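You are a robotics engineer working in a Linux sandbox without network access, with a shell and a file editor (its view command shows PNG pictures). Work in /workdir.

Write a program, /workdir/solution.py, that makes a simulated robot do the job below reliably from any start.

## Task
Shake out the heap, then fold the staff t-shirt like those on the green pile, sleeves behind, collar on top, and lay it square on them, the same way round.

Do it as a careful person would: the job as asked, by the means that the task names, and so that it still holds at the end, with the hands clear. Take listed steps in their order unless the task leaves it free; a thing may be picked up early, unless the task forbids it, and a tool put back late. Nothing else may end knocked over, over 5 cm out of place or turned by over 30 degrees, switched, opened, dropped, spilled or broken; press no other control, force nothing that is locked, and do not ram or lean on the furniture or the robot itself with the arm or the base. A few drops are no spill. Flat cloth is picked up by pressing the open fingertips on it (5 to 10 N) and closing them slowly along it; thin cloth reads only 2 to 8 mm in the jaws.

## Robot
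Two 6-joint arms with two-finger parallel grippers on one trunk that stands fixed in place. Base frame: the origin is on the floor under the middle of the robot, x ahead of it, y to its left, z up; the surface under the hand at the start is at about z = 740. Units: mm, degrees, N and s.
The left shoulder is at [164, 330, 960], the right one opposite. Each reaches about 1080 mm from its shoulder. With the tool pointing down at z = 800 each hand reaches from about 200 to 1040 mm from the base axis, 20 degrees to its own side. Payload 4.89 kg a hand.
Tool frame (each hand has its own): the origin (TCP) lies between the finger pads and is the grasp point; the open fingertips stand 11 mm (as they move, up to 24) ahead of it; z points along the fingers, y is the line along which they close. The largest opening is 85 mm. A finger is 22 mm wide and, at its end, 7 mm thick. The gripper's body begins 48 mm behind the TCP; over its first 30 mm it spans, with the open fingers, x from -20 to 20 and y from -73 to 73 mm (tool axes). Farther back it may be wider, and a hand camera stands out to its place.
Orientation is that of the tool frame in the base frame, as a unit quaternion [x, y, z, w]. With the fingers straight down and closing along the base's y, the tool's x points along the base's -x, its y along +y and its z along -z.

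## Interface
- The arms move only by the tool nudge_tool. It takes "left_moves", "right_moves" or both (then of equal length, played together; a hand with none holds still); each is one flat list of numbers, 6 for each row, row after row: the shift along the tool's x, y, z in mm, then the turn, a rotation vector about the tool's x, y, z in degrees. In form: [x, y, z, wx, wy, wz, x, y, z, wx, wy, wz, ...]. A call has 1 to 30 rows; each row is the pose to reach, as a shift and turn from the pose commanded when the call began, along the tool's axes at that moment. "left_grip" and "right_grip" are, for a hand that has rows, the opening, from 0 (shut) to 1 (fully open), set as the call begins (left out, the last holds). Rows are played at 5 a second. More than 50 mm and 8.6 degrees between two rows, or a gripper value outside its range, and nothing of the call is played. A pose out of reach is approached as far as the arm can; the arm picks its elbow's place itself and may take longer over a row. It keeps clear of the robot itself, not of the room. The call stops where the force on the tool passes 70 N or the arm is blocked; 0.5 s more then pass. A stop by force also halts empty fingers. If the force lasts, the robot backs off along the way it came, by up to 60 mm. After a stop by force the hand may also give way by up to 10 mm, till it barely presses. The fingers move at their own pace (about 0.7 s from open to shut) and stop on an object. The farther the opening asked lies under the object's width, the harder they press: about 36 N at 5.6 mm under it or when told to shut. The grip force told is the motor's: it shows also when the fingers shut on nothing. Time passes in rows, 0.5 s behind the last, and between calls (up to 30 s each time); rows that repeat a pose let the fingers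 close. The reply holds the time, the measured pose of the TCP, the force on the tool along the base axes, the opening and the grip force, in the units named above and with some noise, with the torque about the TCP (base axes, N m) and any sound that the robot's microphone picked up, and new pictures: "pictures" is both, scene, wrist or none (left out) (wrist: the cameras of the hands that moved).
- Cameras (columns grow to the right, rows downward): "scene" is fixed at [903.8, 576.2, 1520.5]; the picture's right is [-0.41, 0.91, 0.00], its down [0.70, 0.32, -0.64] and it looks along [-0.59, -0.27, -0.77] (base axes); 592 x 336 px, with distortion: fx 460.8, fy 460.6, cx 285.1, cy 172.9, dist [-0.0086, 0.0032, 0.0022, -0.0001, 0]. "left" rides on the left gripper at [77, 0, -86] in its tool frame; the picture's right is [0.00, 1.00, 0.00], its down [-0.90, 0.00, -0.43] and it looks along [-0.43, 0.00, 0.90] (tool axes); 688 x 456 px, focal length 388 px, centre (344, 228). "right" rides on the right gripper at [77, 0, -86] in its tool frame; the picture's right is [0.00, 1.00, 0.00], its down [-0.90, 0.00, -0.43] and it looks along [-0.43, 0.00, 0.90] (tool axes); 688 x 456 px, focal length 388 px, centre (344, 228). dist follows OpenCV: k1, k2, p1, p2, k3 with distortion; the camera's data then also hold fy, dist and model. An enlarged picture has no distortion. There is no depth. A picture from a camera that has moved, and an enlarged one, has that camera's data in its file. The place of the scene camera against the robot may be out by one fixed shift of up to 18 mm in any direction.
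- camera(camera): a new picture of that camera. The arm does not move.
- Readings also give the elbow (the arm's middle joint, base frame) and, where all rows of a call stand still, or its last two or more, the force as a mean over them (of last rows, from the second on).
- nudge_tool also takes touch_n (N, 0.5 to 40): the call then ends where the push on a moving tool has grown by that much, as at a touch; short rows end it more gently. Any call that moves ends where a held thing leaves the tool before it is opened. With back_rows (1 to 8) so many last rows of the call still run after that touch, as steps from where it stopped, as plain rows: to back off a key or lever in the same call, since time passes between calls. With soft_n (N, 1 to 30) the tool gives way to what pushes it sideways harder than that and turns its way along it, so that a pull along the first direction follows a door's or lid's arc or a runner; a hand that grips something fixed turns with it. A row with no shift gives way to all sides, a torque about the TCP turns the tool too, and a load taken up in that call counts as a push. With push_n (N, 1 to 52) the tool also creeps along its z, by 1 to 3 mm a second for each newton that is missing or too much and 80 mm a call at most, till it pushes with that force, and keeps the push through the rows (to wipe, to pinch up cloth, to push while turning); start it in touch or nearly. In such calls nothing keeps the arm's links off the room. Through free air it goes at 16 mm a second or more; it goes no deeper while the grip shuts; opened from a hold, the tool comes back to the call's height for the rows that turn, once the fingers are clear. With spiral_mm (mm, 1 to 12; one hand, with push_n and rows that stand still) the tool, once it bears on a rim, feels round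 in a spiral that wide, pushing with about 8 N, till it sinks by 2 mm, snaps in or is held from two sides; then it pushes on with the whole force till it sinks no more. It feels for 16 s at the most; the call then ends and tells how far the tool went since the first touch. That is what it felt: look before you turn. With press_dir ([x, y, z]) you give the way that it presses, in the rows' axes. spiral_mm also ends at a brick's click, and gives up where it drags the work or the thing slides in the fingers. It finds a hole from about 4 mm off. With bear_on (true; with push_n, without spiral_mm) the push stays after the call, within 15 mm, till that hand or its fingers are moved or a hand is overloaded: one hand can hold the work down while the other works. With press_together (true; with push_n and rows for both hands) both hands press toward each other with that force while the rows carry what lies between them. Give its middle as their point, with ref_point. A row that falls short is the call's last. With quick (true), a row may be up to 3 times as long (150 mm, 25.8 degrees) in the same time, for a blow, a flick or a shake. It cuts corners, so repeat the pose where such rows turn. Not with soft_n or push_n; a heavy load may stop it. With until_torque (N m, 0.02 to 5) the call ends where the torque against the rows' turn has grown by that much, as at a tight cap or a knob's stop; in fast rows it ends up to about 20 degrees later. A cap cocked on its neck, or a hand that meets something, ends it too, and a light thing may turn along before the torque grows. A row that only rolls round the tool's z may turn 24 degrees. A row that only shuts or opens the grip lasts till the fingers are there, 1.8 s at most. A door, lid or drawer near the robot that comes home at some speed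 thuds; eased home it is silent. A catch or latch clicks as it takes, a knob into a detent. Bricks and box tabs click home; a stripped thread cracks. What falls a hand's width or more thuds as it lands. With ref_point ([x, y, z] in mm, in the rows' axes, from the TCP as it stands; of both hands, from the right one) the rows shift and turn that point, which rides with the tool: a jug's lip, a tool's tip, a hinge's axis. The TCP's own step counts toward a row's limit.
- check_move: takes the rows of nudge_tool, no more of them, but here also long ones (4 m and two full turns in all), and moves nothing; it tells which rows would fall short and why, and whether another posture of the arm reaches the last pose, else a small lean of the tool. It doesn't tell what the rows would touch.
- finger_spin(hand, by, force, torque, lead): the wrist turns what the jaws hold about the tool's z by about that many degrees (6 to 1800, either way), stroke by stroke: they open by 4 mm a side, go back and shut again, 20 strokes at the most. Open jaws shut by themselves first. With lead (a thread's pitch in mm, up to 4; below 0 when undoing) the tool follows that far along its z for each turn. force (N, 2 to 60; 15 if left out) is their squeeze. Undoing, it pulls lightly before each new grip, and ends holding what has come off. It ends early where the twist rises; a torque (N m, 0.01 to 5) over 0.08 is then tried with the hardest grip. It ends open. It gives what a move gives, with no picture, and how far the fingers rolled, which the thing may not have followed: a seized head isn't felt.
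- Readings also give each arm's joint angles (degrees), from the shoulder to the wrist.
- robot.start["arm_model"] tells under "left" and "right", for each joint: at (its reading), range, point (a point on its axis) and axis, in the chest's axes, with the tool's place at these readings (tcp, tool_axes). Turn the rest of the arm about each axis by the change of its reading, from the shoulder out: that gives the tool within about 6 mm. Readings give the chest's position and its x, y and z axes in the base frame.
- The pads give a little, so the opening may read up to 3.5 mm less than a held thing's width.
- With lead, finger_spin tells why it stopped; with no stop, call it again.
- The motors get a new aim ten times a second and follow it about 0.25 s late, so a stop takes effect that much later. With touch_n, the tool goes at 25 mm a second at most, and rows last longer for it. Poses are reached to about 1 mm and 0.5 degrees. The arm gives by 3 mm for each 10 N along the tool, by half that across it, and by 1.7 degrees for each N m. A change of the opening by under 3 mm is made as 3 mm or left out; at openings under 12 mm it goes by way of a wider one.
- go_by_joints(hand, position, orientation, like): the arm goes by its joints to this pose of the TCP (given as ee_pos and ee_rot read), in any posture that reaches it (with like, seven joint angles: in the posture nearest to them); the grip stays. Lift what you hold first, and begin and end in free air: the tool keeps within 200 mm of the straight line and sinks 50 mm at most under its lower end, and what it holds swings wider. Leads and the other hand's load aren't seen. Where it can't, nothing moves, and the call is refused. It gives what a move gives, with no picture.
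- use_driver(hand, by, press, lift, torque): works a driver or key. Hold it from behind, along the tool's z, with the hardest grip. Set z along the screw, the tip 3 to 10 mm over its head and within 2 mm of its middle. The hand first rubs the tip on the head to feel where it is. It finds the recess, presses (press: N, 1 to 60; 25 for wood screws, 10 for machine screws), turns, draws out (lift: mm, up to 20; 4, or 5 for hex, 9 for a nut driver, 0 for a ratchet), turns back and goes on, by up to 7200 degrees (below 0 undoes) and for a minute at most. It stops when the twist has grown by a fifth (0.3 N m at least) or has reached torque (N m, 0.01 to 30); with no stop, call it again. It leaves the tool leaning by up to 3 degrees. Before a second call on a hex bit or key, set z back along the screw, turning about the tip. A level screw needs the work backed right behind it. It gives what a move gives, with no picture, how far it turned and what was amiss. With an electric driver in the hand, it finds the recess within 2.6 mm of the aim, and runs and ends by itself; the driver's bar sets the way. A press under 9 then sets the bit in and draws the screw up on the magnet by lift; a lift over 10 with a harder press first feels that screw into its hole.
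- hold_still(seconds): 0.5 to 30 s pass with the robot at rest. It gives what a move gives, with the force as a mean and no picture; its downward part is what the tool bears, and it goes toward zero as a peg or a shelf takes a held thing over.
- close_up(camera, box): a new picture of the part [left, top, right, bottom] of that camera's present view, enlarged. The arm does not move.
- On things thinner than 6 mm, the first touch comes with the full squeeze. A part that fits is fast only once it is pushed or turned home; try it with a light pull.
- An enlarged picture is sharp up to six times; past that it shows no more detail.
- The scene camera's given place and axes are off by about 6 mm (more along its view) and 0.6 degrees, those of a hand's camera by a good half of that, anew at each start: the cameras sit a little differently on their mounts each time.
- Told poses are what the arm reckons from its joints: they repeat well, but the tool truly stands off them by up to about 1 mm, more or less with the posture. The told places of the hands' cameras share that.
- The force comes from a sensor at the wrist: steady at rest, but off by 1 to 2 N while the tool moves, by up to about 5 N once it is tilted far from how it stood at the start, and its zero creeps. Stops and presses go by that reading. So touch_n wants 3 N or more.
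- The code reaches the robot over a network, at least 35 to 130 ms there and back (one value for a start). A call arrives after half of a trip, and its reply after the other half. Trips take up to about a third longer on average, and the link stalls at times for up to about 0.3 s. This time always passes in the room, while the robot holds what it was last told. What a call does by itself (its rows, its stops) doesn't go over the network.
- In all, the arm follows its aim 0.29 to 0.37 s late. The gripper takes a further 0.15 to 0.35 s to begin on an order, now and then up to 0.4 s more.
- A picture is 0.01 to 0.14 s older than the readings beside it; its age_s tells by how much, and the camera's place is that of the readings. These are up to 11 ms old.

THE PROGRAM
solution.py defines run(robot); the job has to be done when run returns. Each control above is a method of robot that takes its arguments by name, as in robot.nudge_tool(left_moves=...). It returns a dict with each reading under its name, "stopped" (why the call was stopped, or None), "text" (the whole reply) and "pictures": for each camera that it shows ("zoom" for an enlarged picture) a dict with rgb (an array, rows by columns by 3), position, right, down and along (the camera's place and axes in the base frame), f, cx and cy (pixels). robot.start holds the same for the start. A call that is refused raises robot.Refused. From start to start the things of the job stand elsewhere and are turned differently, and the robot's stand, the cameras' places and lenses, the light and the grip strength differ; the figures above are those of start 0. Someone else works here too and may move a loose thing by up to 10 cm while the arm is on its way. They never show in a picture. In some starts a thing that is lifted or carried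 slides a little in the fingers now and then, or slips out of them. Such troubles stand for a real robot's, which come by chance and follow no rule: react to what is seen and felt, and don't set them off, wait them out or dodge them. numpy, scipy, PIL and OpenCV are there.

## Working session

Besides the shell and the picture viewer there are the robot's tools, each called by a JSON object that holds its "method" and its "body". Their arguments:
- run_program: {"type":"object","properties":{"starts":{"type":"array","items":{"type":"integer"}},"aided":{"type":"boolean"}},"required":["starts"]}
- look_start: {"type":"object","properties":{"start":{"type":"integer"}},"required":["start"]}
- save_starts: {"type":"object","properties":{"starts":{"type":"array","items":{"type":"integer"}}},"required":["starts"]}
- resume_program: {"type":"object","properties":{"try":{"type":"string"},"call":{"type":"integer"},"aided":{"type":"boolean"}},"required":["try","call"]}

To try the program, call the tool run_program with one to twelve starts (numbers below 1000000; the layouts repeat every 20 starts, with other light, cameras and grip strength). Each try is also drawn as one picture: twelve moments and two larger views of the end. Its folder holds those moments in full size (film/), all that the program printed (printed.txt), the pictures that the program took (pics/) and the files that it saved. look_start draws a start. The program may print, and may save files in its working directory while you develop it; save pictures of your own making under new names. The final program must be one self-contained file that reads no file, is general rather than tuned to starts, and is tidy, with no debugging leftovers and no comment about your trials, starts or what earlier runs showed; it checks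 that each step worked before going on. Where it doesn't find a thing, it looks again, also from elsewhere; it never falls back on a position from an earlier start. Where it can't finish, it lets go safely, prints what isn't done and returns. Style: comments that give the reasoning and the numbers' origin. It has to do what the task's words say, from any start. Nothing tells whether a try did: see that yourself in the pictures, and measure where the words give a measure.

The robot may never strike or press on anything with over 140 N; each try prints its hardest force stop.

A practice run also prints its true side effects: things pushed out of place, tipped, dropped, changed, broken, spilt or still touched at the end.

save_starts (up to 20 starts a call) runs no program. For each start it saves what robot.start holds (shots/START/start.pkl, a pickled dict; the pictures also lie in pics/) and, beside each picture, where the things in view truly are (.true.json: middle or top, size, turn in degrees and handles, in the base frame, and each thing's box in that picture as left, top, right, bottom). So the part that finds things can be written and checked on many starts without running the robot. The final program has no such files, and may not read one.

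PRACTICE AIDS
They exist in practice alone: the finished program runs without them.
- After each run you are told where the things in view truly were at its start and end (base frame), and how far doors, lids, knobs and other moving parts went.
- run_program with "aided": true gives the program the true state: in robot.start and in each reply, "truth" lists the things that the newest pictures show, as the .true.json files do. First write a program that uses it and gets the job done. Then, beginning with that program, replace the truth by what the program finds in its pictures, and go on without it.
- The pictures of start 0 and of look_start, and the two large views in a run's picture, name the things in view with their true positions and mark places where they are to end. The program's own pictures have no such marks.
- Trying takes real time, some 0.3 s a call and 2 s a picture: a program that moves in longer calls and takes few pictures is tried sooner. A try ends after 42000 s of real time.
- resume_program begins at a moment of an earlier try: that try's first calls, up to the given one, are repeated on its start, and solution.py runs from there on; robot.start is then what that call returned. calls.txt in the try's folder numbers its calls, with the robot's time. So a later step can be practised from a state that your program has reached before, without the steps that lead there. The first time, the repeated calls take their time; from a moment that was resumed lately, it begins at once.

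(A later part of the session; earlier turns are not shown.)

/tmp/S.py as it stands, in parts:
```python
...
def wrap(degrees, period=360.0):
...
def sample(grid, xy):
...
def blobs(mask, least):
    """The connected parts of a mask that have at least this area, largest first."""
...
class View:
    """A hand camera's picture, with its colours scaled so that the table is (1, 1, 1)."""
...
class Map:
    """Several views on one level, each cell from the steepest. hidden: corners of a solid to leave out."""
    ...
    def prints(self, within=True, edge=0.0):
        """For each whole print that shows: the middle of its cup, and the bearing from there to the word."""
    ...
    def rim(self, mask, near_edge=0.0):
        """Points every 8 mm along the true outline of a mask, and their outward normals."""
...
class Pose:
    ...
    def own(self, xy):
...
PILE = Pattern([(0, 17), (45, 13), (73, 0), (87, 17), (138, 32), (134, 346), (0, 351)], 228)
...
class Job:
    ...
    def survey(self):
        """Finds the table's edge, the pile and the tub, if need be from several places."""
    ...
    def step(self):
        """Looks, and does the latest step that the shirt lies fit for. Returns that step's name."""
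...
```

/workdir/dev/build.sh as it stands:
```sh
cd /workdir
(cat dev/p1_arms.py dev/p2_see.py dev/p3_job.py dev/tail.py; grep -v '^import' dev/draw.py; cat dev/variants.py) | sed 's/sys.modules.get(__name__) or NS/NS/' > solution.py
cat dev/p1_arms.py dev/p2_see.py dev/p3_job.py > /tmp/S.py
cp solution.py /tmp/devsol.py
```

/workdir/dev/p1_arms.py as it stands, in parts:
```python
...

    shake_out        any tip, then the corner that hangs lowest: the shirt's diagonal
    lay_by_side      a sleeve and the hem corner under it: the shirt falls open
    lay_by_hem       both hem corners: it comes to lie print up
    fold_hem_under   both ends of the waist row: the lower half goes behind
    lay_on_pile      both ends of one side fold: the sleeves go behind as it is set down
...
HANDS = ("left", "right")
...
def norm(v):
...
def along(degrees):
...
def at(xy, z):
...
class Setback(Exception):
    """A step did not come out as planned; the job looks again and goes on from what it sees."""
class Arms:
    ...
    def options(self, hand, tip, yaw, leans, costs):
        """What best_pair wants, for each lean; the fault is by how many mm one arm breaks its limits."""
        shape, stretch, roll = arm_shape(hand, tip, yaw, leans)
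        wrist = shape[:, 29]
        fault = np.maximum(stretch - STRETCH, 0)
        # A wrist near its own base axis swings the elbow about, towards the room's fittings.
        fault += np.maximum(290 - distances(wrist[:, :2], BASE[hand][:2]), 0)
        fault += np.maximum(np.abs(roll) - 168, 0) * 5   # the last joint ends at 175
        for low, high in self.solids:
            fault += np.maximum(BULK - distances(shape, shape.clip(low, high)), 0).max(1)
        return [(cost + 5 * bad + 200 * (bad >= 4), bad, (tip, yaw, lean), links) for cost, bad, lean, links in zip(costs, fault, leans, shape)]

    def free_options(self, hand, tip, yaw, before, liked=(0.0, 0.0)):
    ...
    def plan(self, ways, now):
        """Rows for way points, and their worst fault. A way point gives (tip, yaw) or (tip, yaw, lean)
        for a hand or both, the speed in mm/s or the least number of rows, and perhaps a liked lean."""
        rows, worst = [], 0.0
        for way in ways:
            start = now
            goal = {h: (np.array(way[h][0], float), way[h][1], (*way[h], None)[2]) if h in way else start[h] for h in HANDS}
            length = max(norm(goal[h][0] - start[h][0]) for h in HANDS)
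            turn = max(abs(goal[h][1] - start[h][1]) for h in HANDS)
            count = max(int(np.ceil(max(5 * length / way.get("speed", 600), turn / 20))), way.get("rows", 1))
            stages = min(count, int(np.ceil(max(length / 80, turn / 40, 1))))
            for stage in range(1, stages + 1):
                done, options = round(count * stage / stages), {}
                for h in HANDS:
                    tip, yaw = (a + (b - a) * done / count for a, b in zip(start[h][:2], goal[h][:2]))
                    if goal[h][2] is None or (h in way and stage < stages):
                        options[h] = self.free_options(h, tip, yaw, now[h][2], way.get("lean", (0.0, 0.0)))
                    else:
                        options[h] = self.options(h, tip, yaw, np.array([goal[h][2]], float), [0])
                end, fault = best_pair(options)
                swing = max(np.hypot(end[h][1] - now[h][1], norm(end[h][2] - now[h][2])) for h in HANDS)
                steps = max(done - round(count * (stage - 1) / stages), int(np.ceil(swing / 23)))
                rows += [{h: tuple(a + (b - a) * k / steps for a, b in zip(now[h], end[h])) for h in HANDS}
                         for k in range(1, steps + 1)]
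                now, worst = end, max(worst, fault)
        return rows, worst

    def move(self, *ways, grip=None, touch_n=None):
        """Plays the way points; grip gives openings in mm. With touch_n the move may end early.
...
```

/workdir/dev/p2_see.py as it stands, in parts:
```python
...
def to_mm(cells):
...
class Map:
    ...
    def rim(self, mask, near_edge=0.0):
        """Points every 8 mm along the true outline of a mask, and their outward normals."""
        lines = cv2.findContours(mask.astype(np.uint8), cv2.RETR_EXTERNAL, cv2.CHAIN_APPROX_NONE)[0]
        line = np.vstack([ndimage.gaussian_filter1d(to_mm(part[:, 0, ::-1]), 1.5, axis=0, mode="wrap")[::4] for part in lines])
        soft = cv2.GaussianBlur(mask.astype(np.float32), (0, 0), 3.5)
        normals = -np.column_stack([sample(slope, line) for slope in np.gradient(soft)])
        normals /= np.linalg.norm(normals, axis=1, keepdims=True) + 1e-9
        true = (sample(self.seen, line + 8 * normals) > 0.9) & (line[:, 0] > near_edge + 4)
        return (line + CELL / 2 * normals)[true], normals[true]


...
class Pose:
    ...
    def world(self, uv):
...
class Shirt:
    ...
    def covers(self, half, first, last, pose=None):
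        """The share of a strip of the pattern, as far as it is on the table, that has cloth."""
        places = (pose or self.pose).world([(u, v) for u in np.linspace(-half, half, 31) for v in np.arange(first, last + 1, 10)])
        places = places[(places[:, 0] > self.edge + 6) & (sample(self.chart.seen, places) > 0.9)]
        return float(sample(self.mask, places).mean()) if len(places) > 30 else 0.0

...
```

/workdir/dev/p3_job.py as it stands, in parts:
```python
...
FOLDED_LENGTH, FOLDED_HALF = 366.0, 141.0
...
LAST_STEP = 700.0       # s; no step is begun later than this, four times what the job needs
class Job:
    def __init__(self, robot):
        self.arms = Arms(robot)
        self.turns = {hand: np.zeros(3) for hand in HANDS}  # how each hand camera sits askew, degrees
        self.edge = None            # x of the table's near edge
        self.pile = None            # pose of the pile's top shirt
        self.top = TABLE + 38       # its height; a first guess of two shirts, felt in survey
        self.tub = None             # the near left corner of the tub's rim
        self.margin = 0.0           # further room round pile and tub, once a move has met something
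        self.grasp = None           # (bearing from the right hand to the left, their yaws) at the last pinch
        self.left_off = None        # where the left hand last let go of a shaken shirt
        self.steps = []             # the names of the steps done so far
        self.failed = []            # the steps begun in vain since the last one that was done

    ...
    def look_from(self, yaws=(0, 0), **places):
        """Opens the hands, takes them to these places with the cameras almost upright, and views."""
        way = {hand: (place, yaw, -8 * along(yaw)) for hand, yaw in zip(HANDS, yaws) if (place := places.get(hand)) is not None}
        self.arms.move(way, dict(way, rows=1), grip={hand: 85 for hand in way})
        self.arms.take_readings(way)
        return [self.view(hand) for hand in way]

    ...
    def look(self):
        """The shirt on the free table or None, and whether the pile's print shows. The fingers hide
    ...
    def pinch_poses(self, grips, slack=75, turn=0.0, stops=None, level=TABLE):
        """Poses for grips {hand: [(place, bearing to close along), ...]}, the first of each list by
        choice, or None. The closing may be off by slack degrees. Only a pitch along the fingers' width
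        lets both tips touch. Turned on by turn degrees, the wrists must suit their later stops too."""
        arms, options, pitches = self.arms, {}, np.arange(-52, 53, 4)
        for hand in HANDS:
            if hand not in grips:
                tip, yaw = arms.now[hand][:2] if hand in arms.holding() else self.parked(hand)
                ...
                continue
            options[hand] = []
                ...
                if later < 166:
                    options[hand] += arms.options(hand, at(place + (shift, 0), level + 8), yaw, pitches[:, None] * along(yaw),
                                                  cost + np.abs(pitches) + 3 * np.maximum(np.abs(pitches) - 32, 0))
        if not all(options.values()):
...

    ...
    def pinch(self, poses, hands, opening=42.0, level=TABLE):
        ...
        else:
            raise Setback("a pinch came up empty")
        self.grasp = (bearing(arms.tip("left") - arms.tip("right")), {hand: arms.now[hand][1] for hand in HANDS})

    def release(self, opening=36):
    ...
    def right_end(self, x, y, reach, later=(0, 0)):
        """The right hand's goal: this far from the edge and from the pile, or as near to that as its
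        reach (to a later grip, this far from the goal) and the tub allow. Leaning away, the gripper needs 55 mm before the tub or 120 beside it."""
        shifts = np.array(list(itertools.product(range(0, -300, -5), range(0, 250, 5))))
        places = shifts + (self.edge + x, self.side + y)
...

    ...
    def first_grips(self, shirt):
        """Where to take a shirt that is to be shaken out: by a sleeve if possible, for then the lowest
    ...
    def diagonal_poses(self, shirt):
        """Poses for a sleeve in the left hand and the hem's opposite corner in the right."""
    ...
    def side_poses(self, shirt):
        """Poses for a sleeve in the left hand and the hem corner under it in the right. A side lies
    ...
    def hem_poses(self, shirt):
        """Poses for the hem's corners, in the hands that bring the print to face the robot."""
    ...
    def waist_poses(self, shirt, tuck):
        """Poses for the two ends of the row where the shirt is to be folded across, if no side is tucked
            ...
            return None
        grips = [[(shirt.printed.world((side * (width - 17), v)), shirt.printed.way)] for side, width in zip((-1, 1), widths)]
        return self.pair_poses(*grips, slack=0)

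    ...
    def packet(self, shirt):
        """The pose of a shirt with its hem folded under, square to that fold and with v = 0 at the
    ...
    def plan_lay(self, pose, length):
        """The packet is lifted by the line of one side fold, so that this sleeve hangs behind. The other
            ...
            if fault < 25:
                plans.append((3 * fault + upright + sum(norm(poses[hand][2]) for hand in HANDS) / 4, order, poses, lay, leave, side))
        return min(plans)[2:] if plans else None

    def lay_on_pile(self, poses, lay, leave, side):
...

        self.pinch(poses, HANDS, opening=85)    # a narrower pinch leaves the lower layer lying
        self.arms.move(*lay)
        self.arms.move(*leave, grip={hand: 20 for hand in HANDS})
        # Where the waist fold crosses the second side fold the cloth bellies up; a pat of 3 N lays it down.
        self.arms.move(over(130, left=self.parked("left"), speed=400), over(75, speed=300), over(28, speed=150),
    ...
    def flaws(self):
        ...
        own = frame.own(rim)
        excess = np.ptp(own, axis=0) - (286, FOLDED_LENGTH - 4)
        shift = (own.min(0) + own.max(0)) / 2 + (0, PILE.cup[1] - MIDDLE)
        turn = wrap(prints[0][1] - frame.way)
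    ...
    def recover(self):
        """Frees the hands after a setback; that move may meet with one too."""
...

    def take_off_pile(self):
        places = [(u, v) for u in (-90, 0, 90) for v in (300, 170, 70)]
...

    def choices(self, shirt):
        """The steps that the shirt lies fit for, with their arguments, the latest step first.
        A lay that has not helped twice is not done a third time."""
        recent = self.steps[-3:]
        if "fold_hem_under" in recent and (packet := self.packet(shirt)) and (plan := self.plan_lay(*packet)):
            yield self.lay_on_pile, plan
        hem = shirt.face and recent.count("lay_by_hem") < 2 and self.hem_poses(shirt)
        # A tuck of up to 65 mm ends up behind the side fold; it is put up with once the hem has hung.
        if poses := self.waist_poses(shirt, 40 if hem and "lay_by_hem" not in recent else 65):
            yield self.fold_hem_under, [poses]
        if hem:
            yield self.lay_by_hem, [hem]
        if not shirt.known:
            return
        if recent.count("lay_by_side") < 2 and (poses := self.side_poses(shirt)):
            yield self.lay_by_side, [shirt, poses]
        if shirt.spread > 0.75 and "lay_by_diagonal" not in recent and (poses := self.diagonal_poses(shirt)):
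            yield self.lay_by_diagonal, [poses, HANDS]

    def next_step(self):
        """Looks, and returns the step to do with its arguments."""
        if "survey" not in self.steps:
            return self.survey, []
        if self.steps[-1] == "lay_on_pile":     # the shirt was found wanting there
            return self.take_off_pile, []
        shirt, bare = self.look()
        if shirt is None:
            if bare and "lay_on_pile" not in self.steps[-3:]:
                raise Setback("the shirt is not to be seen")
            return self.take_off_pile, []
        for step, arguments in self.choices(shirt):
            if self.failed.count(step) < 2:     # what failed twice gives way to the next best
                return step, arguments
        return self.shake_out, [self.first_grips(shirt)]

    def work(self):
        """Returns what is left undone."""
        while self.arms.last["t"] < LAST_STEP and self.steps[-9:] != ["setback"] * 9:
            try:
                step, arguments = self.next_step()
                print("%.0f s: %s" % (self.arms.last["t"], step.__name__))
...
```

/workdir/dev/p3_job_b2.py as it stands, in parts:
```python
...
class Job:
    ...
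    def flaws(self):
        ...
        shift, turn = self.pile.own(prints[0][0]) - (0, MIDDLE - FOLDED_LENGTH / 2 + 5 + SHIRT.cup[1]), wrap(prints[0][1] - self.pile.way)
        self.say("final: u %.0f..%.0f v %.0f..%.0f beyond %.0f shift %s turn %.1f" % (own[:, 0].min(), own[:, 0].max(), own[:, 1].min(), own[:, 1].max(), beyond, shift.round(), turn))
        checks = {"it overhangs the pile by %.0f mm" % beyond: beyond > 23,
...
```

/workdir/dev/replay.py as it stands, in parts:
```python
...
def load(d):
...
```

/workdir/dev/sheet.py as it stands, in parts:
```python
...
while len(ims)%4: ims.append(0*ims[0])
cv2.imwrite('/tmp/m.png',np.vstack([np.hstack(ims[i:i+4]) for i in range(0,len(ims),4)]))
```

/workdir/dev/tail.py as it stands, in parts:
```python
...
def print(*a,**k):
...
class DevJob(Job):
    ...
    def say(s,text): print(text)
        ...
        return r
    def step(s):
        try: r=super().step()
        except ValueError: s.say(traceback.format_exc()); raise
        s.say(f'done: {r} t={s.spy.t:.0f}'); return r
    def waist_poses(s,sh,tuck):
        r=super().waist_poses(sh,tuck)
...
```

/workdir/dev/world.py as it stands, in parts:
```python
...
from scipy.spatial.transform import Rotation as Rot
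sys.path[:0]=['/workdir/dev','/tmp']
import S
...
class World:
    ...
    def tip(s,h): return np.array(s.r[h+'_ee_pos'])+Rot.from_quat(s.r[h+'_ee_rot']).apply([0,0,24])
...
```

```bash
cd /workdir; python - <<'E'
def sub(path,old,new):
    s=open(path).read(); assert s.count(old)==1,(path,old,s.count(old)); open(path,'w').write(s.replace(old,new))
P1,P2,P3='dev/p1_arms.py','dev/p2_see.py','dev/p3_job.py'
s=open(P3).read(); i=s.index('    def take_off_pile(self):')
s=s[:i]+'''    def choices(self, shirt):
        """The steps that the shirt lies fit for, each with its arguments, the latest step first.
        A lay that has not helped twice is not done a third time."""
        recent = self.steps[-3:]
        if "fold_hem_under" in recent and (packet := self.packet(shirt)) and (plan := self.plan_lay(*packet)):
            yield (self.lay_on_pile, *plan)
        hem = shirt.face and recent.count("lay_by_hem") < 2 and self.hem_poses(shirt)
        # A tuck of up to 65 mm ends up behind the side fold; it is put up with once the hem has hung.
        if poses := self.waist_poses(shirt, 40 if hem and "lay_by_hem" not in recent else 65):
            yield self.fold_hem_under, poses
        if hem:
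            yield self.lay_by_hem, hem
        if not shirt.known:
            return
        if recent.count("lay_by_side") < 2 and (poses := self.side_poses(shirt)):
            yield self.lay_by_side, shirt, poses
        if shirt.spread > 0.75 and "lay_by_diagonal" not in recent and (poses := self.diagonal_poses(shirt)):
            yield self.lay_by_diagonal, poses, HANDS

    def do(self, step, *arguments):
        print("%.0f s: %s" % (self.arms.last["t"], step.__name__))
        self.failed.append(step)
        step(*arguments)
        self.failed.clear()
        self.steps.append(step.__name__)

    def advance(self):
        """Looks, and does the best step there is; one that has failed twice gives way to the next."""
        shirt, bare = self.look()
        if shirt:
            choice = next((choice for choice in self.choices(shirt) if self.failed.count(choice[0]) < 2), None)
            self.do(*choice or (self.shake_out, self.first_grips(shirt)))
        elif not bare:      # it has dropped onto the pile
            self.piled = True
        elif not self.piled:
            raise Setback("the shirt is not to be seen")

    def work(self):
        """Returns what is left undone."""
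        while self.arms.last["t"] < LAST_STEP and self.steps[-9:] != ["setback"] * 9:
            try:
                if "survey" not in self.steps:
                    self.do(self.survey)
                self.advance()
                if self.piled:
                    flaws = self.flaws()
                    if not flaws or self.arms.last["t"] > LAST_STEP - 200:     # no time for another fold
                        return flaws
                    print("To be folded again: " + "; ".join(flaws))
                    places = self.pile.world([(u, v) for u in (-90, 0, 90) for v in (300, 170, 70)])
                    grips = [(place, self.pile.way) for place in places[np.argsort(-places[:, 1])]]
                    self.do(self.shake_out, grips, self.top + 15)
            except (Setback, ValueError) as setback:    # ValueError: too little was seen to measure
                print("Setback: %s" % setback)
                self.steps.append("setback")
                self.recover()
        return ["the shirt does not lie folded on the pile"]


def run(robot):
    undone = Job(robot).work()
    print("Not done: " + "; ".join(undone) if undone else "The shirt lies folded on the pile.")
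'''
open(P3,'w').write(s)
sub(P3,'''        self.steps = []             # the names''','''        self.piled = False          # whether the shirt is on the pile
        self.steps = []             # the names''')
sub(P3,'''            raise Setback("a pinch came up empty")
''','''            raise Setback("a pinch came up empty")
        self.piled = False
''')
sub(P3,'''        self.arms.move(*lay)
''','''        self.arms.move(*lay)
        self.piled = True
''')
sub(P3,'''        excess = np.ptp(own, axis=0) - (286, FOLDED_LENGTH - 4)
''','''        print("Seen from above, shirt and pile together measure %.0f by %.0f mm" % tuple(np.ptp(own, axis=0)))
        excess = np.ptp(own, axis=0) - (286, FOLDED_LENGTH - 4)
''')
# long lines
sub(P1,'''        return [(cost + 5 * bad + 200 * (bad >= 4), bad, (tip, yaw, lean), links) for cost, bad, lean, links in zip(costs, fault, leans, shape)]''',
'''        return [(cost + 5 * bad + 200 * (bad >= 4), bad, (tip, yaw, lean), links)
                for cost, bad, lean, links in zip(costs, fault, leans, shape)]''')
sub(P1,'''            goal = {h: (np.array(way[h][0], float), way[h][1], (*way[h], None)[2]) if h in way else start[h] for h in HANDS}''',
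'''            goal = dict(start, **{h: (np.array(way[h][0], float), way[h][1], (*way[h], None)[2]) for h in HANDS if h in way})''')
sub(P2,'''        line = np.vstack([ndimage.gaussian_filter1d(to_mm(part[:, 0, ::-1]), 1.5, axis=0, mode="wrap")[::4] for part in lines])''',
'''        line = np.vstack([ndimage.gaussian_filter1d(to_mm(part[:, 0, ::-1]), 1.5, axis=0, mode="wrap")[::4]
                          for part in lines])''')
sub(P2,'''        places = (pose or self.pose).world([(u, v) for u in np.linspace(-half, half, 31) for v in np.arange(first, last + 1, 10)])''',
'''        strip = itertools.product(np.linspace(-half, half, 31), np.arange(first, last + 1, 10))
        places = (pose or self.pose).world(list(strip))''')
sub(P3,'''        way = {hand: (place, yaw, -8 * along(yaw)) for hand, yaw in zip(HANDS, yaws) if (place := places.get(hand)) is not None}''',
'''        way = {hand: (places[hand], yaw, -8 * along(yaw)) for hand, yaw in zip(HANDS, yaws) if hand in places}''')
sub(P3,'''                    options[hand] += arms.options(hand, at(place + (shift, 0), level + 8), yaw, pitches[:, None] * along(yaw),
                                                  cost + np.abs(pitches) + 3 * np.maximum(np.abs(pitches) - 32, 0))''',
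'''                    tip = at(place + (shift, 0), level + 8)
                    options[hand] += arms.options(hand, tip, yaw, pitches[:, None] * along(yaw), cost + pitch_costs)''')
sub(P3,'''        arms, options, pitches = self.arms, {}, np.arange(-52, 53, 4)
''','''        arms, options, pitches = self.arms, {}, np.arange(-52, 53, 4)
        pitch_costs = np.abs(pitches) + 3 * np.maximum(np.abs(pitches) - 32, 0)
''')
sub(P3,'''        reach (to a later grip, this far from the goal) and the tub allow. Leaning away, the gripper needs 55 mm before the tub or 120 beside it."""''',
'''        reach (to a later grip, this far from the goal) and the tub allow. Leaning away, the gripper
        needs 55 mm before the tub or 120 beside it."""''')
sub(P3,'''        grips = [[(shirt.printed.world((side * (width - 17), v)), shirt.printed.way)] for side, width in zip((-1, 1), widths)]''',
'''        grips = [[(shirt.printed.world((side * (width - 17), v)), shirt.printed.way)]
                 for side, width in zip((-1, 1), widths)]''')
sub(P3,'''                plans.append((3 * fault + upright + sum(norm(poses[hand][2]) for hand in HANDS) / 4, order, poses, lay, leave, side))''',
'''                cost = 3 * fault + upright + sum(norm(poses[hand][2]) for hand in HANDS) / 4
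                plans.append((cost, order, poses, lay, leave, side))''')
# dev tail
T='dev/tail.py'
sub(T,'''    def step(s):
        try: r=super().step()
        except ValueError: s.say(traceback.format_exc()); raise
        s.say(f'done: {r} t={s.spy.t:.0f}'); return r
''','''    def advance(s):
        try: super().advance()
        except ValueError: s.say(traceback.format_exc()); raise
''')
E
sh dev/build.sh; awk 'length>125{print FILENAME":"FNR": "length}' /tmp/S.py; python -m pyflakes /tmp/S.py 2>&1 | head; cat > /tmp/dec.py <<'E'
import sys,glob,time; sys.path[:0]=['/workdir/dev','/tmp']
from replay import *
def short(r): return r.replace('lay_','').replace('by_','').replace('fold_hem_under','waist').replace('shake_out','shake')
for d in sorted(glob.glob('/workdir/runs/%s_start*'%sys.argv[1])):
    log,states=load(d)
    looks=[s for s in states if s['tag']=='look']; out=[]
    for k,st in enumerate(looks):
        j,sh,es=look(d,k,4)
        if sh is None: out.append('none'); continue
        j.look=lambda:(sh,True); got=[]; j.do=lambda step,*a:got.append(step.__name__)
        t=time.time(); j.advance(); r=short(got[0]); was=short(looks[k+1]['steps'][len(st['steps'])]) if k+1<len(looks) and len(looks[k+1]['steps'])>len(st['steps']) else '?'
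        out.append(f'{k}:'+r+(f'[was {was}]' if was!=r else '')+('(%.1fs)'%(time.time()-t) if time.time()-t>1.5 else ''))
    print(d[-3:],*out,flush=True)
E
cp /tmp/dec.py dev/dec.py; cp /tmp/f.py dev/finals.py; (python /tmp/dec.py 024 > /tmp/d1.txt 2>&1 &); python dev/world.py 2 2 4 5 6 9 11 12 13 16 18 | cut -c1-330; cat /tmp/d1.txt
```

```text
python3.13: No module named pyflakes
== 2 t=135 cpu=7 ['0 s: survey', '16 s: shake_out', 'tail length 665', '49 s: lay_by_side', '69 s: lay_by_hem', '89 s: fold_hem_under', '107 s: lay_on_pile', 'Seen from above, shirt and pile together measure 272 by 344 mm', 'flaws: []', 'un[]']
== 4 t=136 cpu=7 ['0 s: survey', '16 s: shake_out', 'tail length 663', '49 s: lay_by_side', '69 s: lay_by_hem', '90 s: fold_hem_under', '108 s: lay_on_pile', 'Seen from above, shirt and pile together measure 271 by 342 mm', 'flaws: []', 'un[]']
== 5 t=163 cpu=8 ['0 s: survey', '16 s: shake_out', 'tail length 384', 'tail length 708', '63 s: shake_out', 'tail length 706', '97 s: lay_by_side', '117 s: fold_hem_under', "FAULT 7 in fold_hem_under/pinch {'rreach': 5, 'gap': 7}", '135 s: lay_on_pile', 'Seen from above, shirt and pile together measure 270 by 341 mm', 'flaws: [
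    GAP 16 row 7/13 t117
== 6 t=148 cpu=7 ['0 s: survey', '16 s: shake_out', 'tail length 526', 'tail length 706', '64 s: lay_by_side', '82 s: lay_by_hem', '103 s: fold_hem_under', '120 s: lay_on_pile', 'Seen from above, shirt and pile together measure 270 by 341 mm', 'flaws: []', 'un[]']
== 9 t=149 cpu=7 ['0 s: survey', '16 s: shake_out', 'tail length 709', '49 s: shake_out', 'tail length 704', '83 s: lay_by_side', '102 s: fold_hem_under', '121 s: lay_on_pile', 'Seen from above, shirt and pile together measure 273 by 346 mm', 'flaws: []', 'un[]']
== 11 t=149 cpu=7 ['0 s: survey', '16 s: shake_out', 'tail length 522', 'tail length 707', '64 s: lay_by_side', '83 s: lay_by_hem', '103 s: fold_hem_under', '121 s: lay_on_pile', 'Seen from above, shirt and pile together measure 272 by 343 mm', 'flaws: []', 'un[]']
== 12 t=148 cpu=7 ['0 s: survey', '16 s: shake_out', 'tail length 707', '49 s: shake_out', 'tail length 705', '82 s: lay_by_side', '102 s: fold_hem_under', "FAULT 8 in fold_hem_under/pinch {'rreach': 7, 'gap': 8}", '120 s: lay_on_pile', 'Seen from above, shirt and pile together measure 270 by 341 mm', 'flaws: []', 'un[]']
    GAP 16 row 7/13 t102
== 13 t=148 cpu=6 ['0 s: survey', '16 s: shake_out', 'tail length 524', 'tail length 709', '64 s: lay_by_side', '83 s: lay_by_hem', '103 s: fold_hem_under', '120 s: lay_on_pile', 'Seen from above, shirt and pile together measure 272 by 342 mm', 'flaws: []', 'un[]']
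== 16 t=183 cpu=7 ['0 s: survey', '16 s: shake_out', 'tail length 384', 'tail length 710', '63 s: shake_out', 'tail length 704', '98 s: lay_by_side', '117 s: lay_by_hem', '137 s: fold_hem_under', '155 s: lay_on_pile', 'Seen from above, shirt and pile together measure 270 by 342 mm', 'flaws: []', 'un[]']
== 18 t=171 cpu=7 ['0 s: survey', '16 s: shake_out', 'tail length 709', '50 s: shake_out', 'tail length 705', '85 s: lay_by_side', '104 s: lay_by_hem', '125 s: fold_hem_under', '142 s: lay_on_pile', 'Seen from above, shirt and pile together measure 271 by 340 mm', 'flaws: []', 'un[]']
300 0:shake 1:shake 2:side 3:hem 4:waist 5:on_pile[was ?]
301 0:shake[was setback] 1:shake 2:side 3:hem 4:waist 5:on_pile[was ?]
303 0:shake 1:side 2:hem[was setback] 3:hem 4:waist 5:on_pile[was ?]
306 0:shake 1:side 2:hem[was shake] 3:side 4:hem 5:waist[was shake] 6:shake 7:side 8:hem 9:waist 10:on_pile[was ?]
307 0:shake 1:shake 2:side 3:hem 4:waist 5:on_pile[was ?]
308 0:shake 1:shake 2:side[was setback] 3:side 4:hem 5:waist 6:on_pile[was ?]
310 0:shake 1:shake 2:diagonal[was hem] 3:shake 4:shake 5:side[was setback] 6:side[was setback] 7:side[was setback] 8:side[was shake] 9:shake 10:shake[was setback] 11:shake[was ?]
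313 0:shake 1:side 2:hem 3:waist[was shake] 4:shake 5:shake 6:shake 7:shake 8:shake[was setback] 9:shake[was ?]
314 0:shake[was setback] 1:shake 2:side 3:hem 4:waist[was setback] 5:waist 6:on_pile[was ?]
315 0:shake 1:side 2:hem[was setback] 3:hem 4:waist[was setback] 5:waist[was setback] 6:waist 7:on_pile[was shake] 8:side 9:hem 10:waist 11:on_pile[was ?]
317 0:shake 1:side 2:hem 3:waist 4:on_pile[was ?]
319 0:shake 1:side[was shake] 2:shake 3:side 4:hem 5:waist[was setback] 6:waist 7:on_pile[was ?]
```

```bash
cd /workdir; cat > /tmp/t5.py <<'E'
import sys,os; sys.path[:0]=['/workdir/dev','/tmp']
import world, S, numpy as np
print('--- plain'); w=world.World(3,1); S.run(w); print(w.warn)
print('--- redo'); w=world.World(8,1); orig=S.Job.flaws; n=[0]
def flaws(s):
    n[0]+=1; r=orig(s)
    if n[0]==1:
        w.final=None; w.blob=(np.array([[500,300],[600,300],[600,400],[500,400.]]),None); 
        return ['test flaw']
    return r
S.Job.flaws=flaws
on=w.nudge_tool
def nt(**k):
    if n[0]==1 and k.get('left_grip',1)==0 and not w.held and 780<w.tip('left')[2]<810: w.held['left']=(np.array([100.,300]),1)
    return on(**k)
w.nudge_tool=nt
S.run(w); print(w.warn[:4]); S.Job.flaws=orig
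print('--- no shirt'); w=world.World(9,1); w.blob=None; S.run(w); print(w.r['t'],w.warn)
print('--- empty pinches'); w=world.World(10,1); w.material=lambda p:None; S.run(w); print(w.r['t'],w.warn)
E
python /tmp/t5.py 2>&1 | cut -c1-200
```

```text
--- plain
0 s: survey
16 s: shake_out
63 s: shake_out
98 s: lay_by_side
116 s: lay_by_hem
137 s: fold_hem_under
155 s: lay_on_pile
Seen from above, shirt and pile together measure 270 by 341 mm
The shirt lies folded on the pile.
[]
--- redo
0 s: survey
16 s: shake_out
64 s: lay_by_side
83 s: lay_by_hem
104 s: fold_hem_under
121 s: lay_on_pile
Seen from above, shirt and pile together measure 270 by 343 mm
To be folded again: test flaw
149 s: shake_out
197 s: shake_out
232 s: lay_by_side
251 s: lay_by_hem
271 s: fold_hem_under
288 s: lay_on_pile
Seen from above, shirt and pile together measure 270 by 343 mm
The shirt lies folded on the pile.
[]
--- no shirt
0 s: survey
Setback: the shirt is not to be seen
Setback: the shirt is not to be seen
Setback: the shirt is not to be seen
Setback: the shirt is not to be seen
Setback: the shirt is not to be seen
Setback: the shirt is not to be seen
Setback: the shirt is not to be seen
Setback: the shirt is not to be seen
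Setback: the shirt is not to be seen
Not done: the shirt does not lie folded on the pile
103.20000000000006 []
--- empty pinches
0 s: survey
16 s: shake_out
Setback: a pinch came up empty
30 s: shake_out
Setback: a pinch came up empty
45 s: shake_out
Setback: a pinch came up empty
60 s: shake_out
Setback: a pinch came up empty
75 s: shake_out
Setback: a pinch came up empty
90 s: shake_out
Setback: a pinch came up empty
105 s: shake_out
Setback: a pinch came up empty
120 s: shake_out
Setback: a pinch came up empty
135 s: shake_out
Setback: a pinch came up empty
Not done: the shirt does not lie folded on the pile
145.80000000000007 []
```

```bash
cd /workdir; cp /tmp/S.py solution.py; cp /tmp/S.py dev/final_b4.py; for f in p1_arms p2_see p3_job; do cp dev/$f.py dev/${f}_b4.py; done; python -c "import ast;ast.parse(open('solution.py').read())"; grep -c "" solution.py; grep -n "open(\|pickle\|import" solution.py
```

```text
1221
16:import itertools
18:import cv2
19:import numpy as np
20:from scipy import ndimage, optimize, spatial
21:from scipy.spatial.transform import Rotation as Rot
```

{"method": "run_program", "body": {"starts": [401,402,404,405,406,409,410,411,412,413,416,418]}}

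```text
start 401: the program ran to its end; ended at 374 s after 174 calls; force stops 0; side effects: none; picture: runs/026_start401/film.png
truly, at the start (base frame, mm): green staff t-shirt middle [674.0, 317.0, 784.0], its own corners (two of the hem, then the upper outer ends) [[767.0, 325.0, 744.0], [663.0, 299.0, 742.0], [754.0, 443.0, 752.0], [742.0, 258.0, 741.0]], the middle of its top edge [564.0, 349.0, 745.0], 12% lying open; folded green t-shirt middle [634.0, -147.0, 769.0], turned -89.0 degrees; folded green t-shirt middle [640.0, -155.0, 749.0], turned -92.0 degrees
truly, at the end (base frame, mm): green staff t-shirt middle [610.0, -155.0, 792.0], its own corners (two of the hem, then the upper outer ends) [[738.0, -130.0, 783.0], [702.0, -174.0, 785.0], [655.0, -96.0, 780.0], [694.0, -175.0, 801.0]], the middle of its top edge [807.0, -151.0, 781.0], 29% lying open
0 s: survey
19 s: shake_out
Setback: the cloth slipped out
58 s: shake_out
102 s: shake_out
143 s: shake_out
186 s: lay_by_side
210 s: shake_out
253 s: shake_out
297 s: lay_by_side
320 s: fold_hem_under
343 s: lay_on_pile
Seen from above, shirt and pile together measure 282 by 379 mm
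The shirt lies folded on the pile.

start 402: the program ran to its end; ended at 238 s after 120 calls; force stops 0; side effects: none; picture: runs/026_start402/film.png
truly, at the start (base frame, mm): green staff t-shirt middle [607.0, 363.0, 784.0], its own corners (two of the hem, then the upper outer ends) [[513.0, 354.0, 744.0], [617.0, 381.0, 742.0], [526.0, 237.0, 752.0], [538.0, 422.0, 741.0]], the middle of its top edge [716.0, 331.0, 745.0], 12% lying open; folded green t-shirt middle [589.0, -164.0, 769.0], turned -89.0 degrees; folded green t-shirt middle [596.0, -171.0, 749.0], turned -91.0 degrees
truly, at the end (base frame, mm): green staff t-shirt middle [572.0, -178.0, 792.0], its own corners (two of the hem, then the upper outer ends) [[733.0, -148.0, 782.0], [715.0, -233.0, 781.0], [608.0, -139.0, 780.0], [612.0, -192.0, 805.0]], the middle of its top edge [739.0, -179.0, 787.0], 27% lying open
0 s: survey
19 s: shake_out
Setback: the cloth slipped out
36 s: shake_out
98 s: shake_out
139 s: lay_by_side
161 s: lay_by_hem
185 s: fold_hem_under
206 s: lay_on_pile
Seen from above, shirt and pile together measure 290 by 340 mm
The shirt lies folded on the pile.

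start 404: the program ran to its end; ended at 163 s after 85 calls; force stops 0; side effects: none; picture: runs/026_start404/film.png
truly, at the start (base frame, mm): green staff t-shirt middle [557.0, 362.0, 784.0], its own corners (two of the hem, then the upper outer ends) [[463.0, 354.0, 744.0], [568.0, 381.0, 742.0], [477.0, 237.0, 752.0], [488.0, 422.0, 741.0]], the middle of its top edge [666.0, 331.0, 745.0], 12% lying open; folded green t-shirt middle [542.0, -116.0, 769.0], turned -87.0 degrees; folded green t-shirt middle [547.0, -120.0, 749.0], turned -89.0 degrees
truly, at the end (base frame, mm): green staff t-shirt middle [525.0, -122.0, 791.0], its own corners (two of the hem, then the upper outer ends) [[664.0, -74.0, 781.0], [664.0, -163.0, 781.0], [581.0, -74.0, 780.0], [575.0, -151.0, 791.0]], the middle of its top edge [706.0, -103.0, 781.0], 29% lying open
0 s: survey
18 s: shake_out
57 s: lay_by_side
81 s: lay_by_hem
107 s: fold_hem_under
130 s: lay_on_pile
Seen from above, shirt and pile together measure 296 by 358 mm
The shirt lies folded on the pile.

start 405: the program ran to its end; ended at 197 s after 96 calls; force stops 0; side effects: none; picture: runs/026_start405/film.png
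truly, at the start (base frame, mm): green staff t-shirt middle [623.0, 317.0, 784.0], its own corners (two of the hem, then the upper outer ends) [[717.0, 326.0, 744.0], [613.0, 299.0, 742.0], [704.0, 443.0, 752.0], [692.0, 258.0, 741.0]], the middle of its top edge [514.0, 349.0, 745.0], 12% lying open; folded green t-shirt middle [572.0, -94.0, 769.0], turned -89.0 degrees; folded green t-shirt middle [578.0, -101.0, 749.0], turned -92.0 degrees
truly, at the end (base frame, mm): green staff t-shirt middle [548.0, -99.0, 791.0], its own corners (two of the hem, then the upper outer ends) [[671.0, -39.0, 782.0], [655.0, -104.0, 785.0], [615.0, -36.0, 780.0], [611.0, -144.0, 795.0]], the middle of its top edge [742.0, -97.0, 781.0], 29% lying open
0 s: survey
19 s: shake_out
75 s: shake_out
118 s: lay_by_side
142 s: fold_hem_under
164 s: lay_on_pile
Seen from above, shirt and pile together measure 280 by 378 mm
The shirt lies folded on the pile.

start 406: the program ran to its end; ended at 163 s after 85 calls; force stops 0; side effects: none; picture: runs/026_start406/film.png
truly, at the start (base frame, mm): green staff t-shirt middle [707.0, 362.0, 784.0], its own corners (two of the hem, then the upper outer ends) [[613.0, 354.0, 744.0], [718.0, 381.0, 742.0], [627.0, 237.0, 752.0], [638.0, 422.0, 741.0]], the middle of its top edge [816.0, 331.0, 745.0], 12% lying open; folded green t-shirt middle [685.0, -125.0, 769.0], turned -90.0 degrees; folded green t-shirt middle [691.0, -133.0, 749.0], turned -93.0 degrees
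truly, at the end (base frame, mm): green staff t-shirt middle [668.0, -107.0, 791.0], its own corners (two of the hem, then the upper outer ends) [[797.0, -54.0, 781.0], [783.0, -144.0, 789.0], [738.0, -64.0, 780.0], [727.0, -150.0, 788.0]], the middle of its top edge [859.0, -104.0, 784.0], 29% lying open
0 s: survey
21 s: shake_out
62 s: lay_by_side
83 s: lay_by_hem
108 s: fold_hem_under
131 s: lay_on_pile
Seen from above, shirt and pile together measure 293 by 379 mm
The shirt lies folded on the pile.

start 409: the program ran to its end; ended at 139 s after 72 calls; force stops 0; side effects: none; picture: runs/026_start409/film.png
truly, at the start (base frame, mm): green staff t-shirt middle [574.0, 267.0, 784.0], its own corners (two of the hem, then the upper outer ends) [[667.0, 275.0, 744.0], [563.0, 249.0, 742.0], [654.0, 393.0, 752.0], [642.0, 208.0, 741.0]], the middle of its top edge [464.0, 299.0, 745.0], 12% lying open; folded green t-shirt middle [523.0, -141.0, 769.0], turned -89.0 degrees; folded green t-shirt middle [530.0, -149.0, 749.0], turned -92.0 degrees
truly, at the end (base frame, mm): green staff t-shirt middle [499.0, -152.0, 792.0], its own corners (two of the hem, then the upper outer ends) [[634.0, -97.0, 788.0], [611.0, -179.0, 784.0], [543.0, -78.0, 780.0], [571.0, -167.0, 794.0]], the middle of its top edge [690.0, -166.0, 781.0], 28% lying open
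0 s: survey
20 s: shake_out
62 s: lay_by_side
85 s: fold_hem_under
107 s: lay_on_pile
Seen from above, shirt and pile together measure 290 by 384 mm
The shirt lies folded on the pile.

start 410: the program ran to its end; ended at 205 s after 96 calls; force stops 0; side effects: none; picture: runs/026_start410/film.png
truly, at the start (base frame, mm): green staff t-shirt middle [624.0, 317.0, 784.0], its own corners (two of the hem, then the upper outer ends) [[717.0, 325.0, 744.0], [613.0, 299.0, 742.0], [704.0, 443.0, 752.0], [692.0, 258.0, 741.0]], the middle of its top edge [514.0, 349.0, 745.0], 12% lying open; folded green t-shirt middle [582.0, -100.0, 769.0], turned -85.0 degrees; folded green t-shirt middle [587.0, -103.0, 749.0], turned -88.0 degrees
truly, at the end (base frame, mm): green staff t-shirt middle [560.0, -111.0, 791.0], its own corners (two of the hem, then the upper outer ends) [[689.0, -39.0, 786.0], [674.0, -111.0, 783.0], [629.0, -46.0, 780.0], [620.0, -167.0, 788.0]], the middle of its top edge [748.0, -75.0, 781.0], 29% lying open
0 s: survey
20 s: shake_out
79 s: shake_out
125 s: lay_by_side
149 s: fold_hem_under
173 s: lay_on_pile
Seen from above, shirt and pile together measure 285 by 380 mm
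The shirt lies folded on the pile.

start 411: the program ran to its end; ended at 317 s after 153 calls; force stops 0; side effects: none; picture: runs/026_start411/film.png
truly, at the start (base frame, mm): green staff t-shirt middle [557.0, 312.0, 784.0], its own corners (two of the hem, then the upper outer ends) [[463.0, 304.0, 744.0], [568.0, 331.0, 742.0], [476.0, 187.0, 752.0], [488.0, 372.0, 741.0]], the middle of its top edge [666.0, 281.0, 745.0], 12% lying open; folded green t-shirt middle [530.0, -134.0, 769.0], turned -85.0 degrees; folded green t-shirt middle [535.0, -137.0, 749.0], turned -88.0 degrees
truly, at the end (base frame, mm): green staff t-shirt middle [515.0, -143.0, 791.0], its own corners (two of the hem, then the upper outer ends) [[662.0, -83.0, 781.0], [660.0, -175.0, 781.0], [558.0, -93.0, 780.0], [561.0, -165.0, 798.0]], the middle of its top edge [689.0, -125.0, 781.0], 28% lying open
0 s: survey
19 s: shake_out
60 s: lay_by_side
82 s: lay_by_hem
Setback: the cloth slipped out
108 s: shake_out
171 s: shake_out
210 s: lay_by_side
234 s: lay_by_hem
259 s: fold_hem_under
283 s: lay_on_pile
Seen from above, shirt and pile together measure 299 by 364 mm
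The shirt lies folded on the pile.

start 412: the program ran to its end; ended at 181 s after 89 calls; force stops 0; side effects: none; picture: runs/026_start412/film.png
truly, at the start (base frame, mm): green staff t-shirt middle [607.0, 362.0, 784.0], its own corners (two of the hem, then the upper outer ends) [[513.0, 354.0, 744.0], [618.0, 381.0, 742.0], [527.0, 237.0, 752.0], [538.0, 422.0, 741.0]], the middle of its top edge [716.0, 331.0, 745.0], 12% lying open; folded green t-shirt middle [585.0, -107.0, 769.0], turned -88.0 degrees; folded green t-shirt middle [591.0, -114.0, 749.0], turned -91.0 degrees
truly, at the end (base frame, mm): green staff t-shirt middle [563.0, -114.0, 791.0], its own corners (two of the hem, then the upper outer ends) [[669.0, -71.0, 789.0], [672.0, -131.0, 787.0], [644.0, -61.0, 780.0], [614.0, -172.0, 789.0]], the middle of its top edge [749.0, -106.0, 781.0], 28% lying open
0 s: survey
22 s: shake_out
62 s: shake_out
103 s: lay_by_side
125 s: fold_hem_under
149 s: lay_on_pile
Seen from above, shirt and pile together measure 287 by 385 mm
The shirt lies folded on the pile.

start 413: the program ran to its end; ended at 230 s after 114 calls; force stops 0; side effects: none; picture: runs/026_start413/film.png
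truly, at the start (base frame, mm): green staff t-shirt middle [707.0, 362.0, 784.0], its own corners (two of the hem, then the upper outer ends) [[613.0, 354.0, 744.0], [718.0, 381.0, 742.0], [627.0, 237.0, 752.0], [638.0, 422.0, 741.0]], the middle of its top edge [816.0, 331.0, 745.0], 12% lying open; folded green t-shirt middle [675.0, -89.0, 769.0], turned -89.0 degrees; folded green t-shirt middle [682.0, -96.0, 749.0], turned -91.0 degrees
truly, at the end (base frame, mm): green staff t-shirt middle [657.0, -93.0, 790.0], its own corners (two of the hem, then the upper outer ends) [[801.0, -54.0, 781.0], [794.0, -144.0, 781.0], [698.0, -57.0, 780.0], [720.0, -135.0, 790.0]], the middle of its top edge [839.0, -94.0, 781.0], 29% lying open
0 s: survey
20 s: shake_out
Setback: the cloth slipped out
37 s: shake_out
85 s: shake_out
129 s: lay_by_side
151 s: lay_by_hem
174 s: fold_hem_under
198 s: lay_on_pile
Seen from above, shirt and pile together measure 299 by 354 mm
The shirt lies folded on the pile.

start 416: the program ran to its end; ended at 175 s after 85 calls; force stops 0; side effects: none; picture: runs/026_start416/film.png
truly, at the start (base frame, mm): green staff t-shirt middle [607.0, 362.0, 784.0], its own corners (two of the hem, then the upper outer ends) [[513.0, 354.0, 744.0], [618.0, 381.0, 742.0], [527.0, 237.0, 752.0], [538.0, 422.0, 741.0]], the middle of its top edge [716.0, 331.0, 745.0], 12% lying open; folded green t-shirt middle [591.0, -111.0, 769.0], turned -90.0 degrees; folded green t-shirt middle [597.0, -119.0, 749.0], turned -93.0 degrees
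truly, at the end (base frame, mm): green staff t-shirt middle [573.0, -118.0, 791.0], its own corners (two of the hem, then the upper outer ends) [[713.0, -77.0, 790.0], [710.0, -161.0, 781.0], [634.0, -64.0, 780.0], [615.0, -135.0, 794.0]], the middle of its top edge [753.0, -122.0, 781.0], 29% lying open
0 s: survey
23 s: shake_out
64 s: lay_by_side
89 s: lay_by_hem
116 s: fold_hem_under
140 s: lay_on_pile
Seen from above, shirt and pile together measure 280 by 356 mm
The shirt lies folded on the pile.

start 418: the program ran to its end; ended at 269 s after 129 calls; force stops 0; side effects: none; picture: runs/026_start418/film.png
truly, at the start (base frame, mm): green staff t-shirt middle [674.0, 317.0, 784.0], its own corners (two of the hem, then the upper outer ends) [[767.0, 325.0, 744.0], [663.0, 299.0, 742.0], [754.0, 443.0, 752.0], [742.0, 258.0, 741.0]], the middle of its top edge [564.0, 349.0, 745.0], 12% lying open; folded green t-shirt middle [632.0, -124.0, 769.0], turned -85.0 degrees
truly, at the end (base frame, mm): green staff t-shirt middle [613.0, -139.0, 791.0], its own corners (two of the hem, then the upper outer ends) [[752.0, -45.0, 782.0], [737.0, -142.0, 782.0], [654.0, -103.0, 780.0], [671.0, -176.0, 790.0]], the middle of its top edge [798.0, -115.0, 781.0], 30% lying open
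0 s: survey
20 s: shake_out
79 s: shake_out
123 s: shake_out
163 s: lay_by_side
189 s: lay_by_hem
215 s: fold_hem_under
237 s: lay_on_pile
Seen from above, shirt and pile together measure 300 by 368 mm
The shirt lies folded on the pile.
```

```bash
cd /workdir; cat > dev/re2.py <<'E'
"""rebuild the looks of a clean run from its pics/"""
import sys,glob,json,os,re,pickle,numpy as np,cv2
sys.path[:0]=['/tmp','/workdir/dev']
import S
from draw import show
class R: start=pickle.load(open('/workdir/shots/0/start.pkl','rb'))
def pics(d):
    out=[]
    for f in sorted(glob.glob(d+'/pics/*.png')):
        n,cam=os.path.basename(f)[:-4].split('_')
        if int(n): out.append((int(n),cam,f))
    return out
def pic(f): return dict(json.load(open(f[:-4]+'.json')),rgb=cv2.imread(f)[:,:,::-1])
def surveyed(d):
    P=pics(d); j=S.Job(R); it=iter(P); j.arms.move=lambda *a,**k:None; j.arms.take_readings=lambda *a:None
    def picture(cam):
        n,c,f=next(it); assert c==cam,(n,c,cam); j.n=n; return pic(f)
    j.arms.picture=picture; j.feel_pile=lambda:None; j.survey(); j.top=778.; return j,[p for p in P if p[0]>j.n]
def looks(d):
    j,P=surveyed(d); i=0
    while i<len(P):
        cams=[p[1] for p in P[i:i+4]]
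        if cams==['left','right','left','left']:
            it=iter(P[i:]); j.arms.picture=lambda cam:(setattr(j,'n',(p:=next(it))[0]),pic(p[2]))[1]
            sh,bare=j.look(); yield 'look',j,sh; i=[p[0] for p in P].index(j.n)+1
        elif cams[:2]==['left','right']:
            j.n=P[i+1][0]; yield 'final',j,S.View(pic(P[i+1][2]),j.turns['right']); i+=2
        else:
            j.n=P[i][0]; yield 'tail',j,S.View(pic(P[i][2]),j.turns['right']); i+=1
E
cat > dev/fin2.py <<'E'
from re2 import *
ims=[]
for d in sorted(glob.glob('/workdir/runs/%s_start*'%sys.argv[1])):
    for tag,j,x in looks(d):
        if tag=='look': pile=j.pile; n=j.n
        last=x
    ch=S.Map([last],j.top+14); m=[m for m in S.blobs(ch.cloth,20000) if S.sample(m,pile.world((0,171)))[0]>.5][0]; own=pile.own(ch.rim(m)[0]); out=[]
    for row in (60,120,200,270,330):
        u=own[np.abs(own[:,1]-row)<10,0]; out.append('%4.0f..%3.0f(%3.0f)'%(u.min(),u.max(),np.ptp(u)))
    r=cv2.minAreaRect(own.astype(np.float32)); p=ch.prints(m)[0]
    print(d[-3:],*out,'v %.0f..%.0f'%(own[:,1].min(),own[:,1].max()),'rect',np.round(sorted(r[1])),'ang %.1f'%S.wrap(r[2],90),'cup',pile.own(p[0]).round(),'%.1f'%S.wrap(p[1]-pile.way),'pile',pile.world((0,171)).round(),'%.1f'%pile.way)
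    k=1.1; uv=np.stack(np.meshgrid(np.arange(-190,190,1/k),np.arange(-50,400,1/k)),-1); uv[...,0]*=-1; W=pile.world(uv.reshape(-1,2)); q=(np.c_[W,np.full(len(W),j.top+14)]-last.position)@(last.lens@last.axes).T; q=(q[:,:2]/q[:,2:]).reshape(uv.shape).astype(np.float32)
    im=(cv2.remap(last.rgb,q[...,0],q[...,1],cv2.INTER_CUBIC)[:,:,::-1]*230).clip(0,255).astype(np.uint8).copy()
    cv2.polylines(im,[((S.PILE.corners+(190,50))*k).round().astype(np.int32)],True,(255,0,255),1); cv2.putText(im,d[-3:],(5,18),0,.6,(0,255,255),2); ims.append(im)
while len(ims)%4: ims.append(0*ims[0])
cv2.imwrite('/tmp/m.png',np.vstack([np.hstack(ims[i:i+4]) for i in range(0,len(ims),4)]))
E
cd dev; python fin2.py 026; mkdir -p /workdir/keep; cp /tmp/m.png /workdir/keep/finals026.png
```

```text
401 -142..136(278) -143..134(277) -144..132(276) -142..136(278) -144..128(272) v -12..368 rect [281. 380.] ang 0.5 cup [ -1. 215.] -1.1 pile [ 633. -149.] -179.9
402 -151..134(285) -153..133(286) -152..130(282) -154..130(284) -145..130(276) v 10..350 rect [289. 340.] ang 0.5 cup [-10. 219.] -0.6 pile [ 588. -168.] -179.5
404 -149..142(291) -150..140(290) -148..138(286) -150..137(287) -143..137(280) v -6..351 rect [296. 358.] ang 1.6 cup [ -5. 217.] 1.8 pile [ 542. -116.] -177.0
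405 -141..137(278) -141..137(278) -140..136(276) -138..138(276) -127..138(266) v -12..367 rect [279. 378.] ang -0.7 cup [ -6. 212.] -0.6 pile [572. -97.] -179.6
406 -125..165(290) -126..166(292) -124..163(288) -122..165(286) -117..162(279) v -20..359 rect [292. 379.] ang 0.6 cup [ 23. 211.] -0.7 pile [ 686. -129.] -180.6
409 -150..139(289) -151..137(288) -150..132(282) -148..130(278) -144..130(274) v -6..377 rect [290. 383.] ang -0.2 cup [-16. 218.] 0.6 pile [ 525. -144.] -179.8
410 -145..137(282) -146..135(281) -148..133(280) -148..132(281) -144..131(275) v -15..366 rect [285. 381.] ang 0.7 cup [ -6. 217.] 1.5 pile [ 581. -102.] -175.6
411 -151..142(293) -151..143(294) -150..138(288) -149..137(286) -145..140(285) v -5..356 rect [298. 361.] ang -0.1 cup [  3. 225.] 0.2 pile [ 532. -134.] -175.2
412 -146..136(282) -145..135(280) -144..137(280) -140..144(284) -137..146(283) v -19..360 rect [287. 384.] ang -2.2 cup [  2. 207.] 0.9 pile [ 585. -111.] -179.1
413 -152..146(298) -152..149(300) -149..143(292) -144..146(290) -142..145(287) v -2..353 rect [300. 353.] ang -0.4 cup [  7. 221.] -2.4 pile [674. -92.] -179.6
416 -142..136(278) -143..135(278) -144..132(276) -143..133(276) -144..132(275) v -5..351 rect [280. 356.] ang 0.3 cup [-19. 215.] 1.1 pile [ 589. -114.] -180.8
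418 -154..146(300) -153..137(291) -155..134(289) -156..137(293) -150..133(283) v -9..358 rect [301. 368.] ang 0.7 cup [  6. 222.] 1.3 pile [ 631. -128.] -175.7
```

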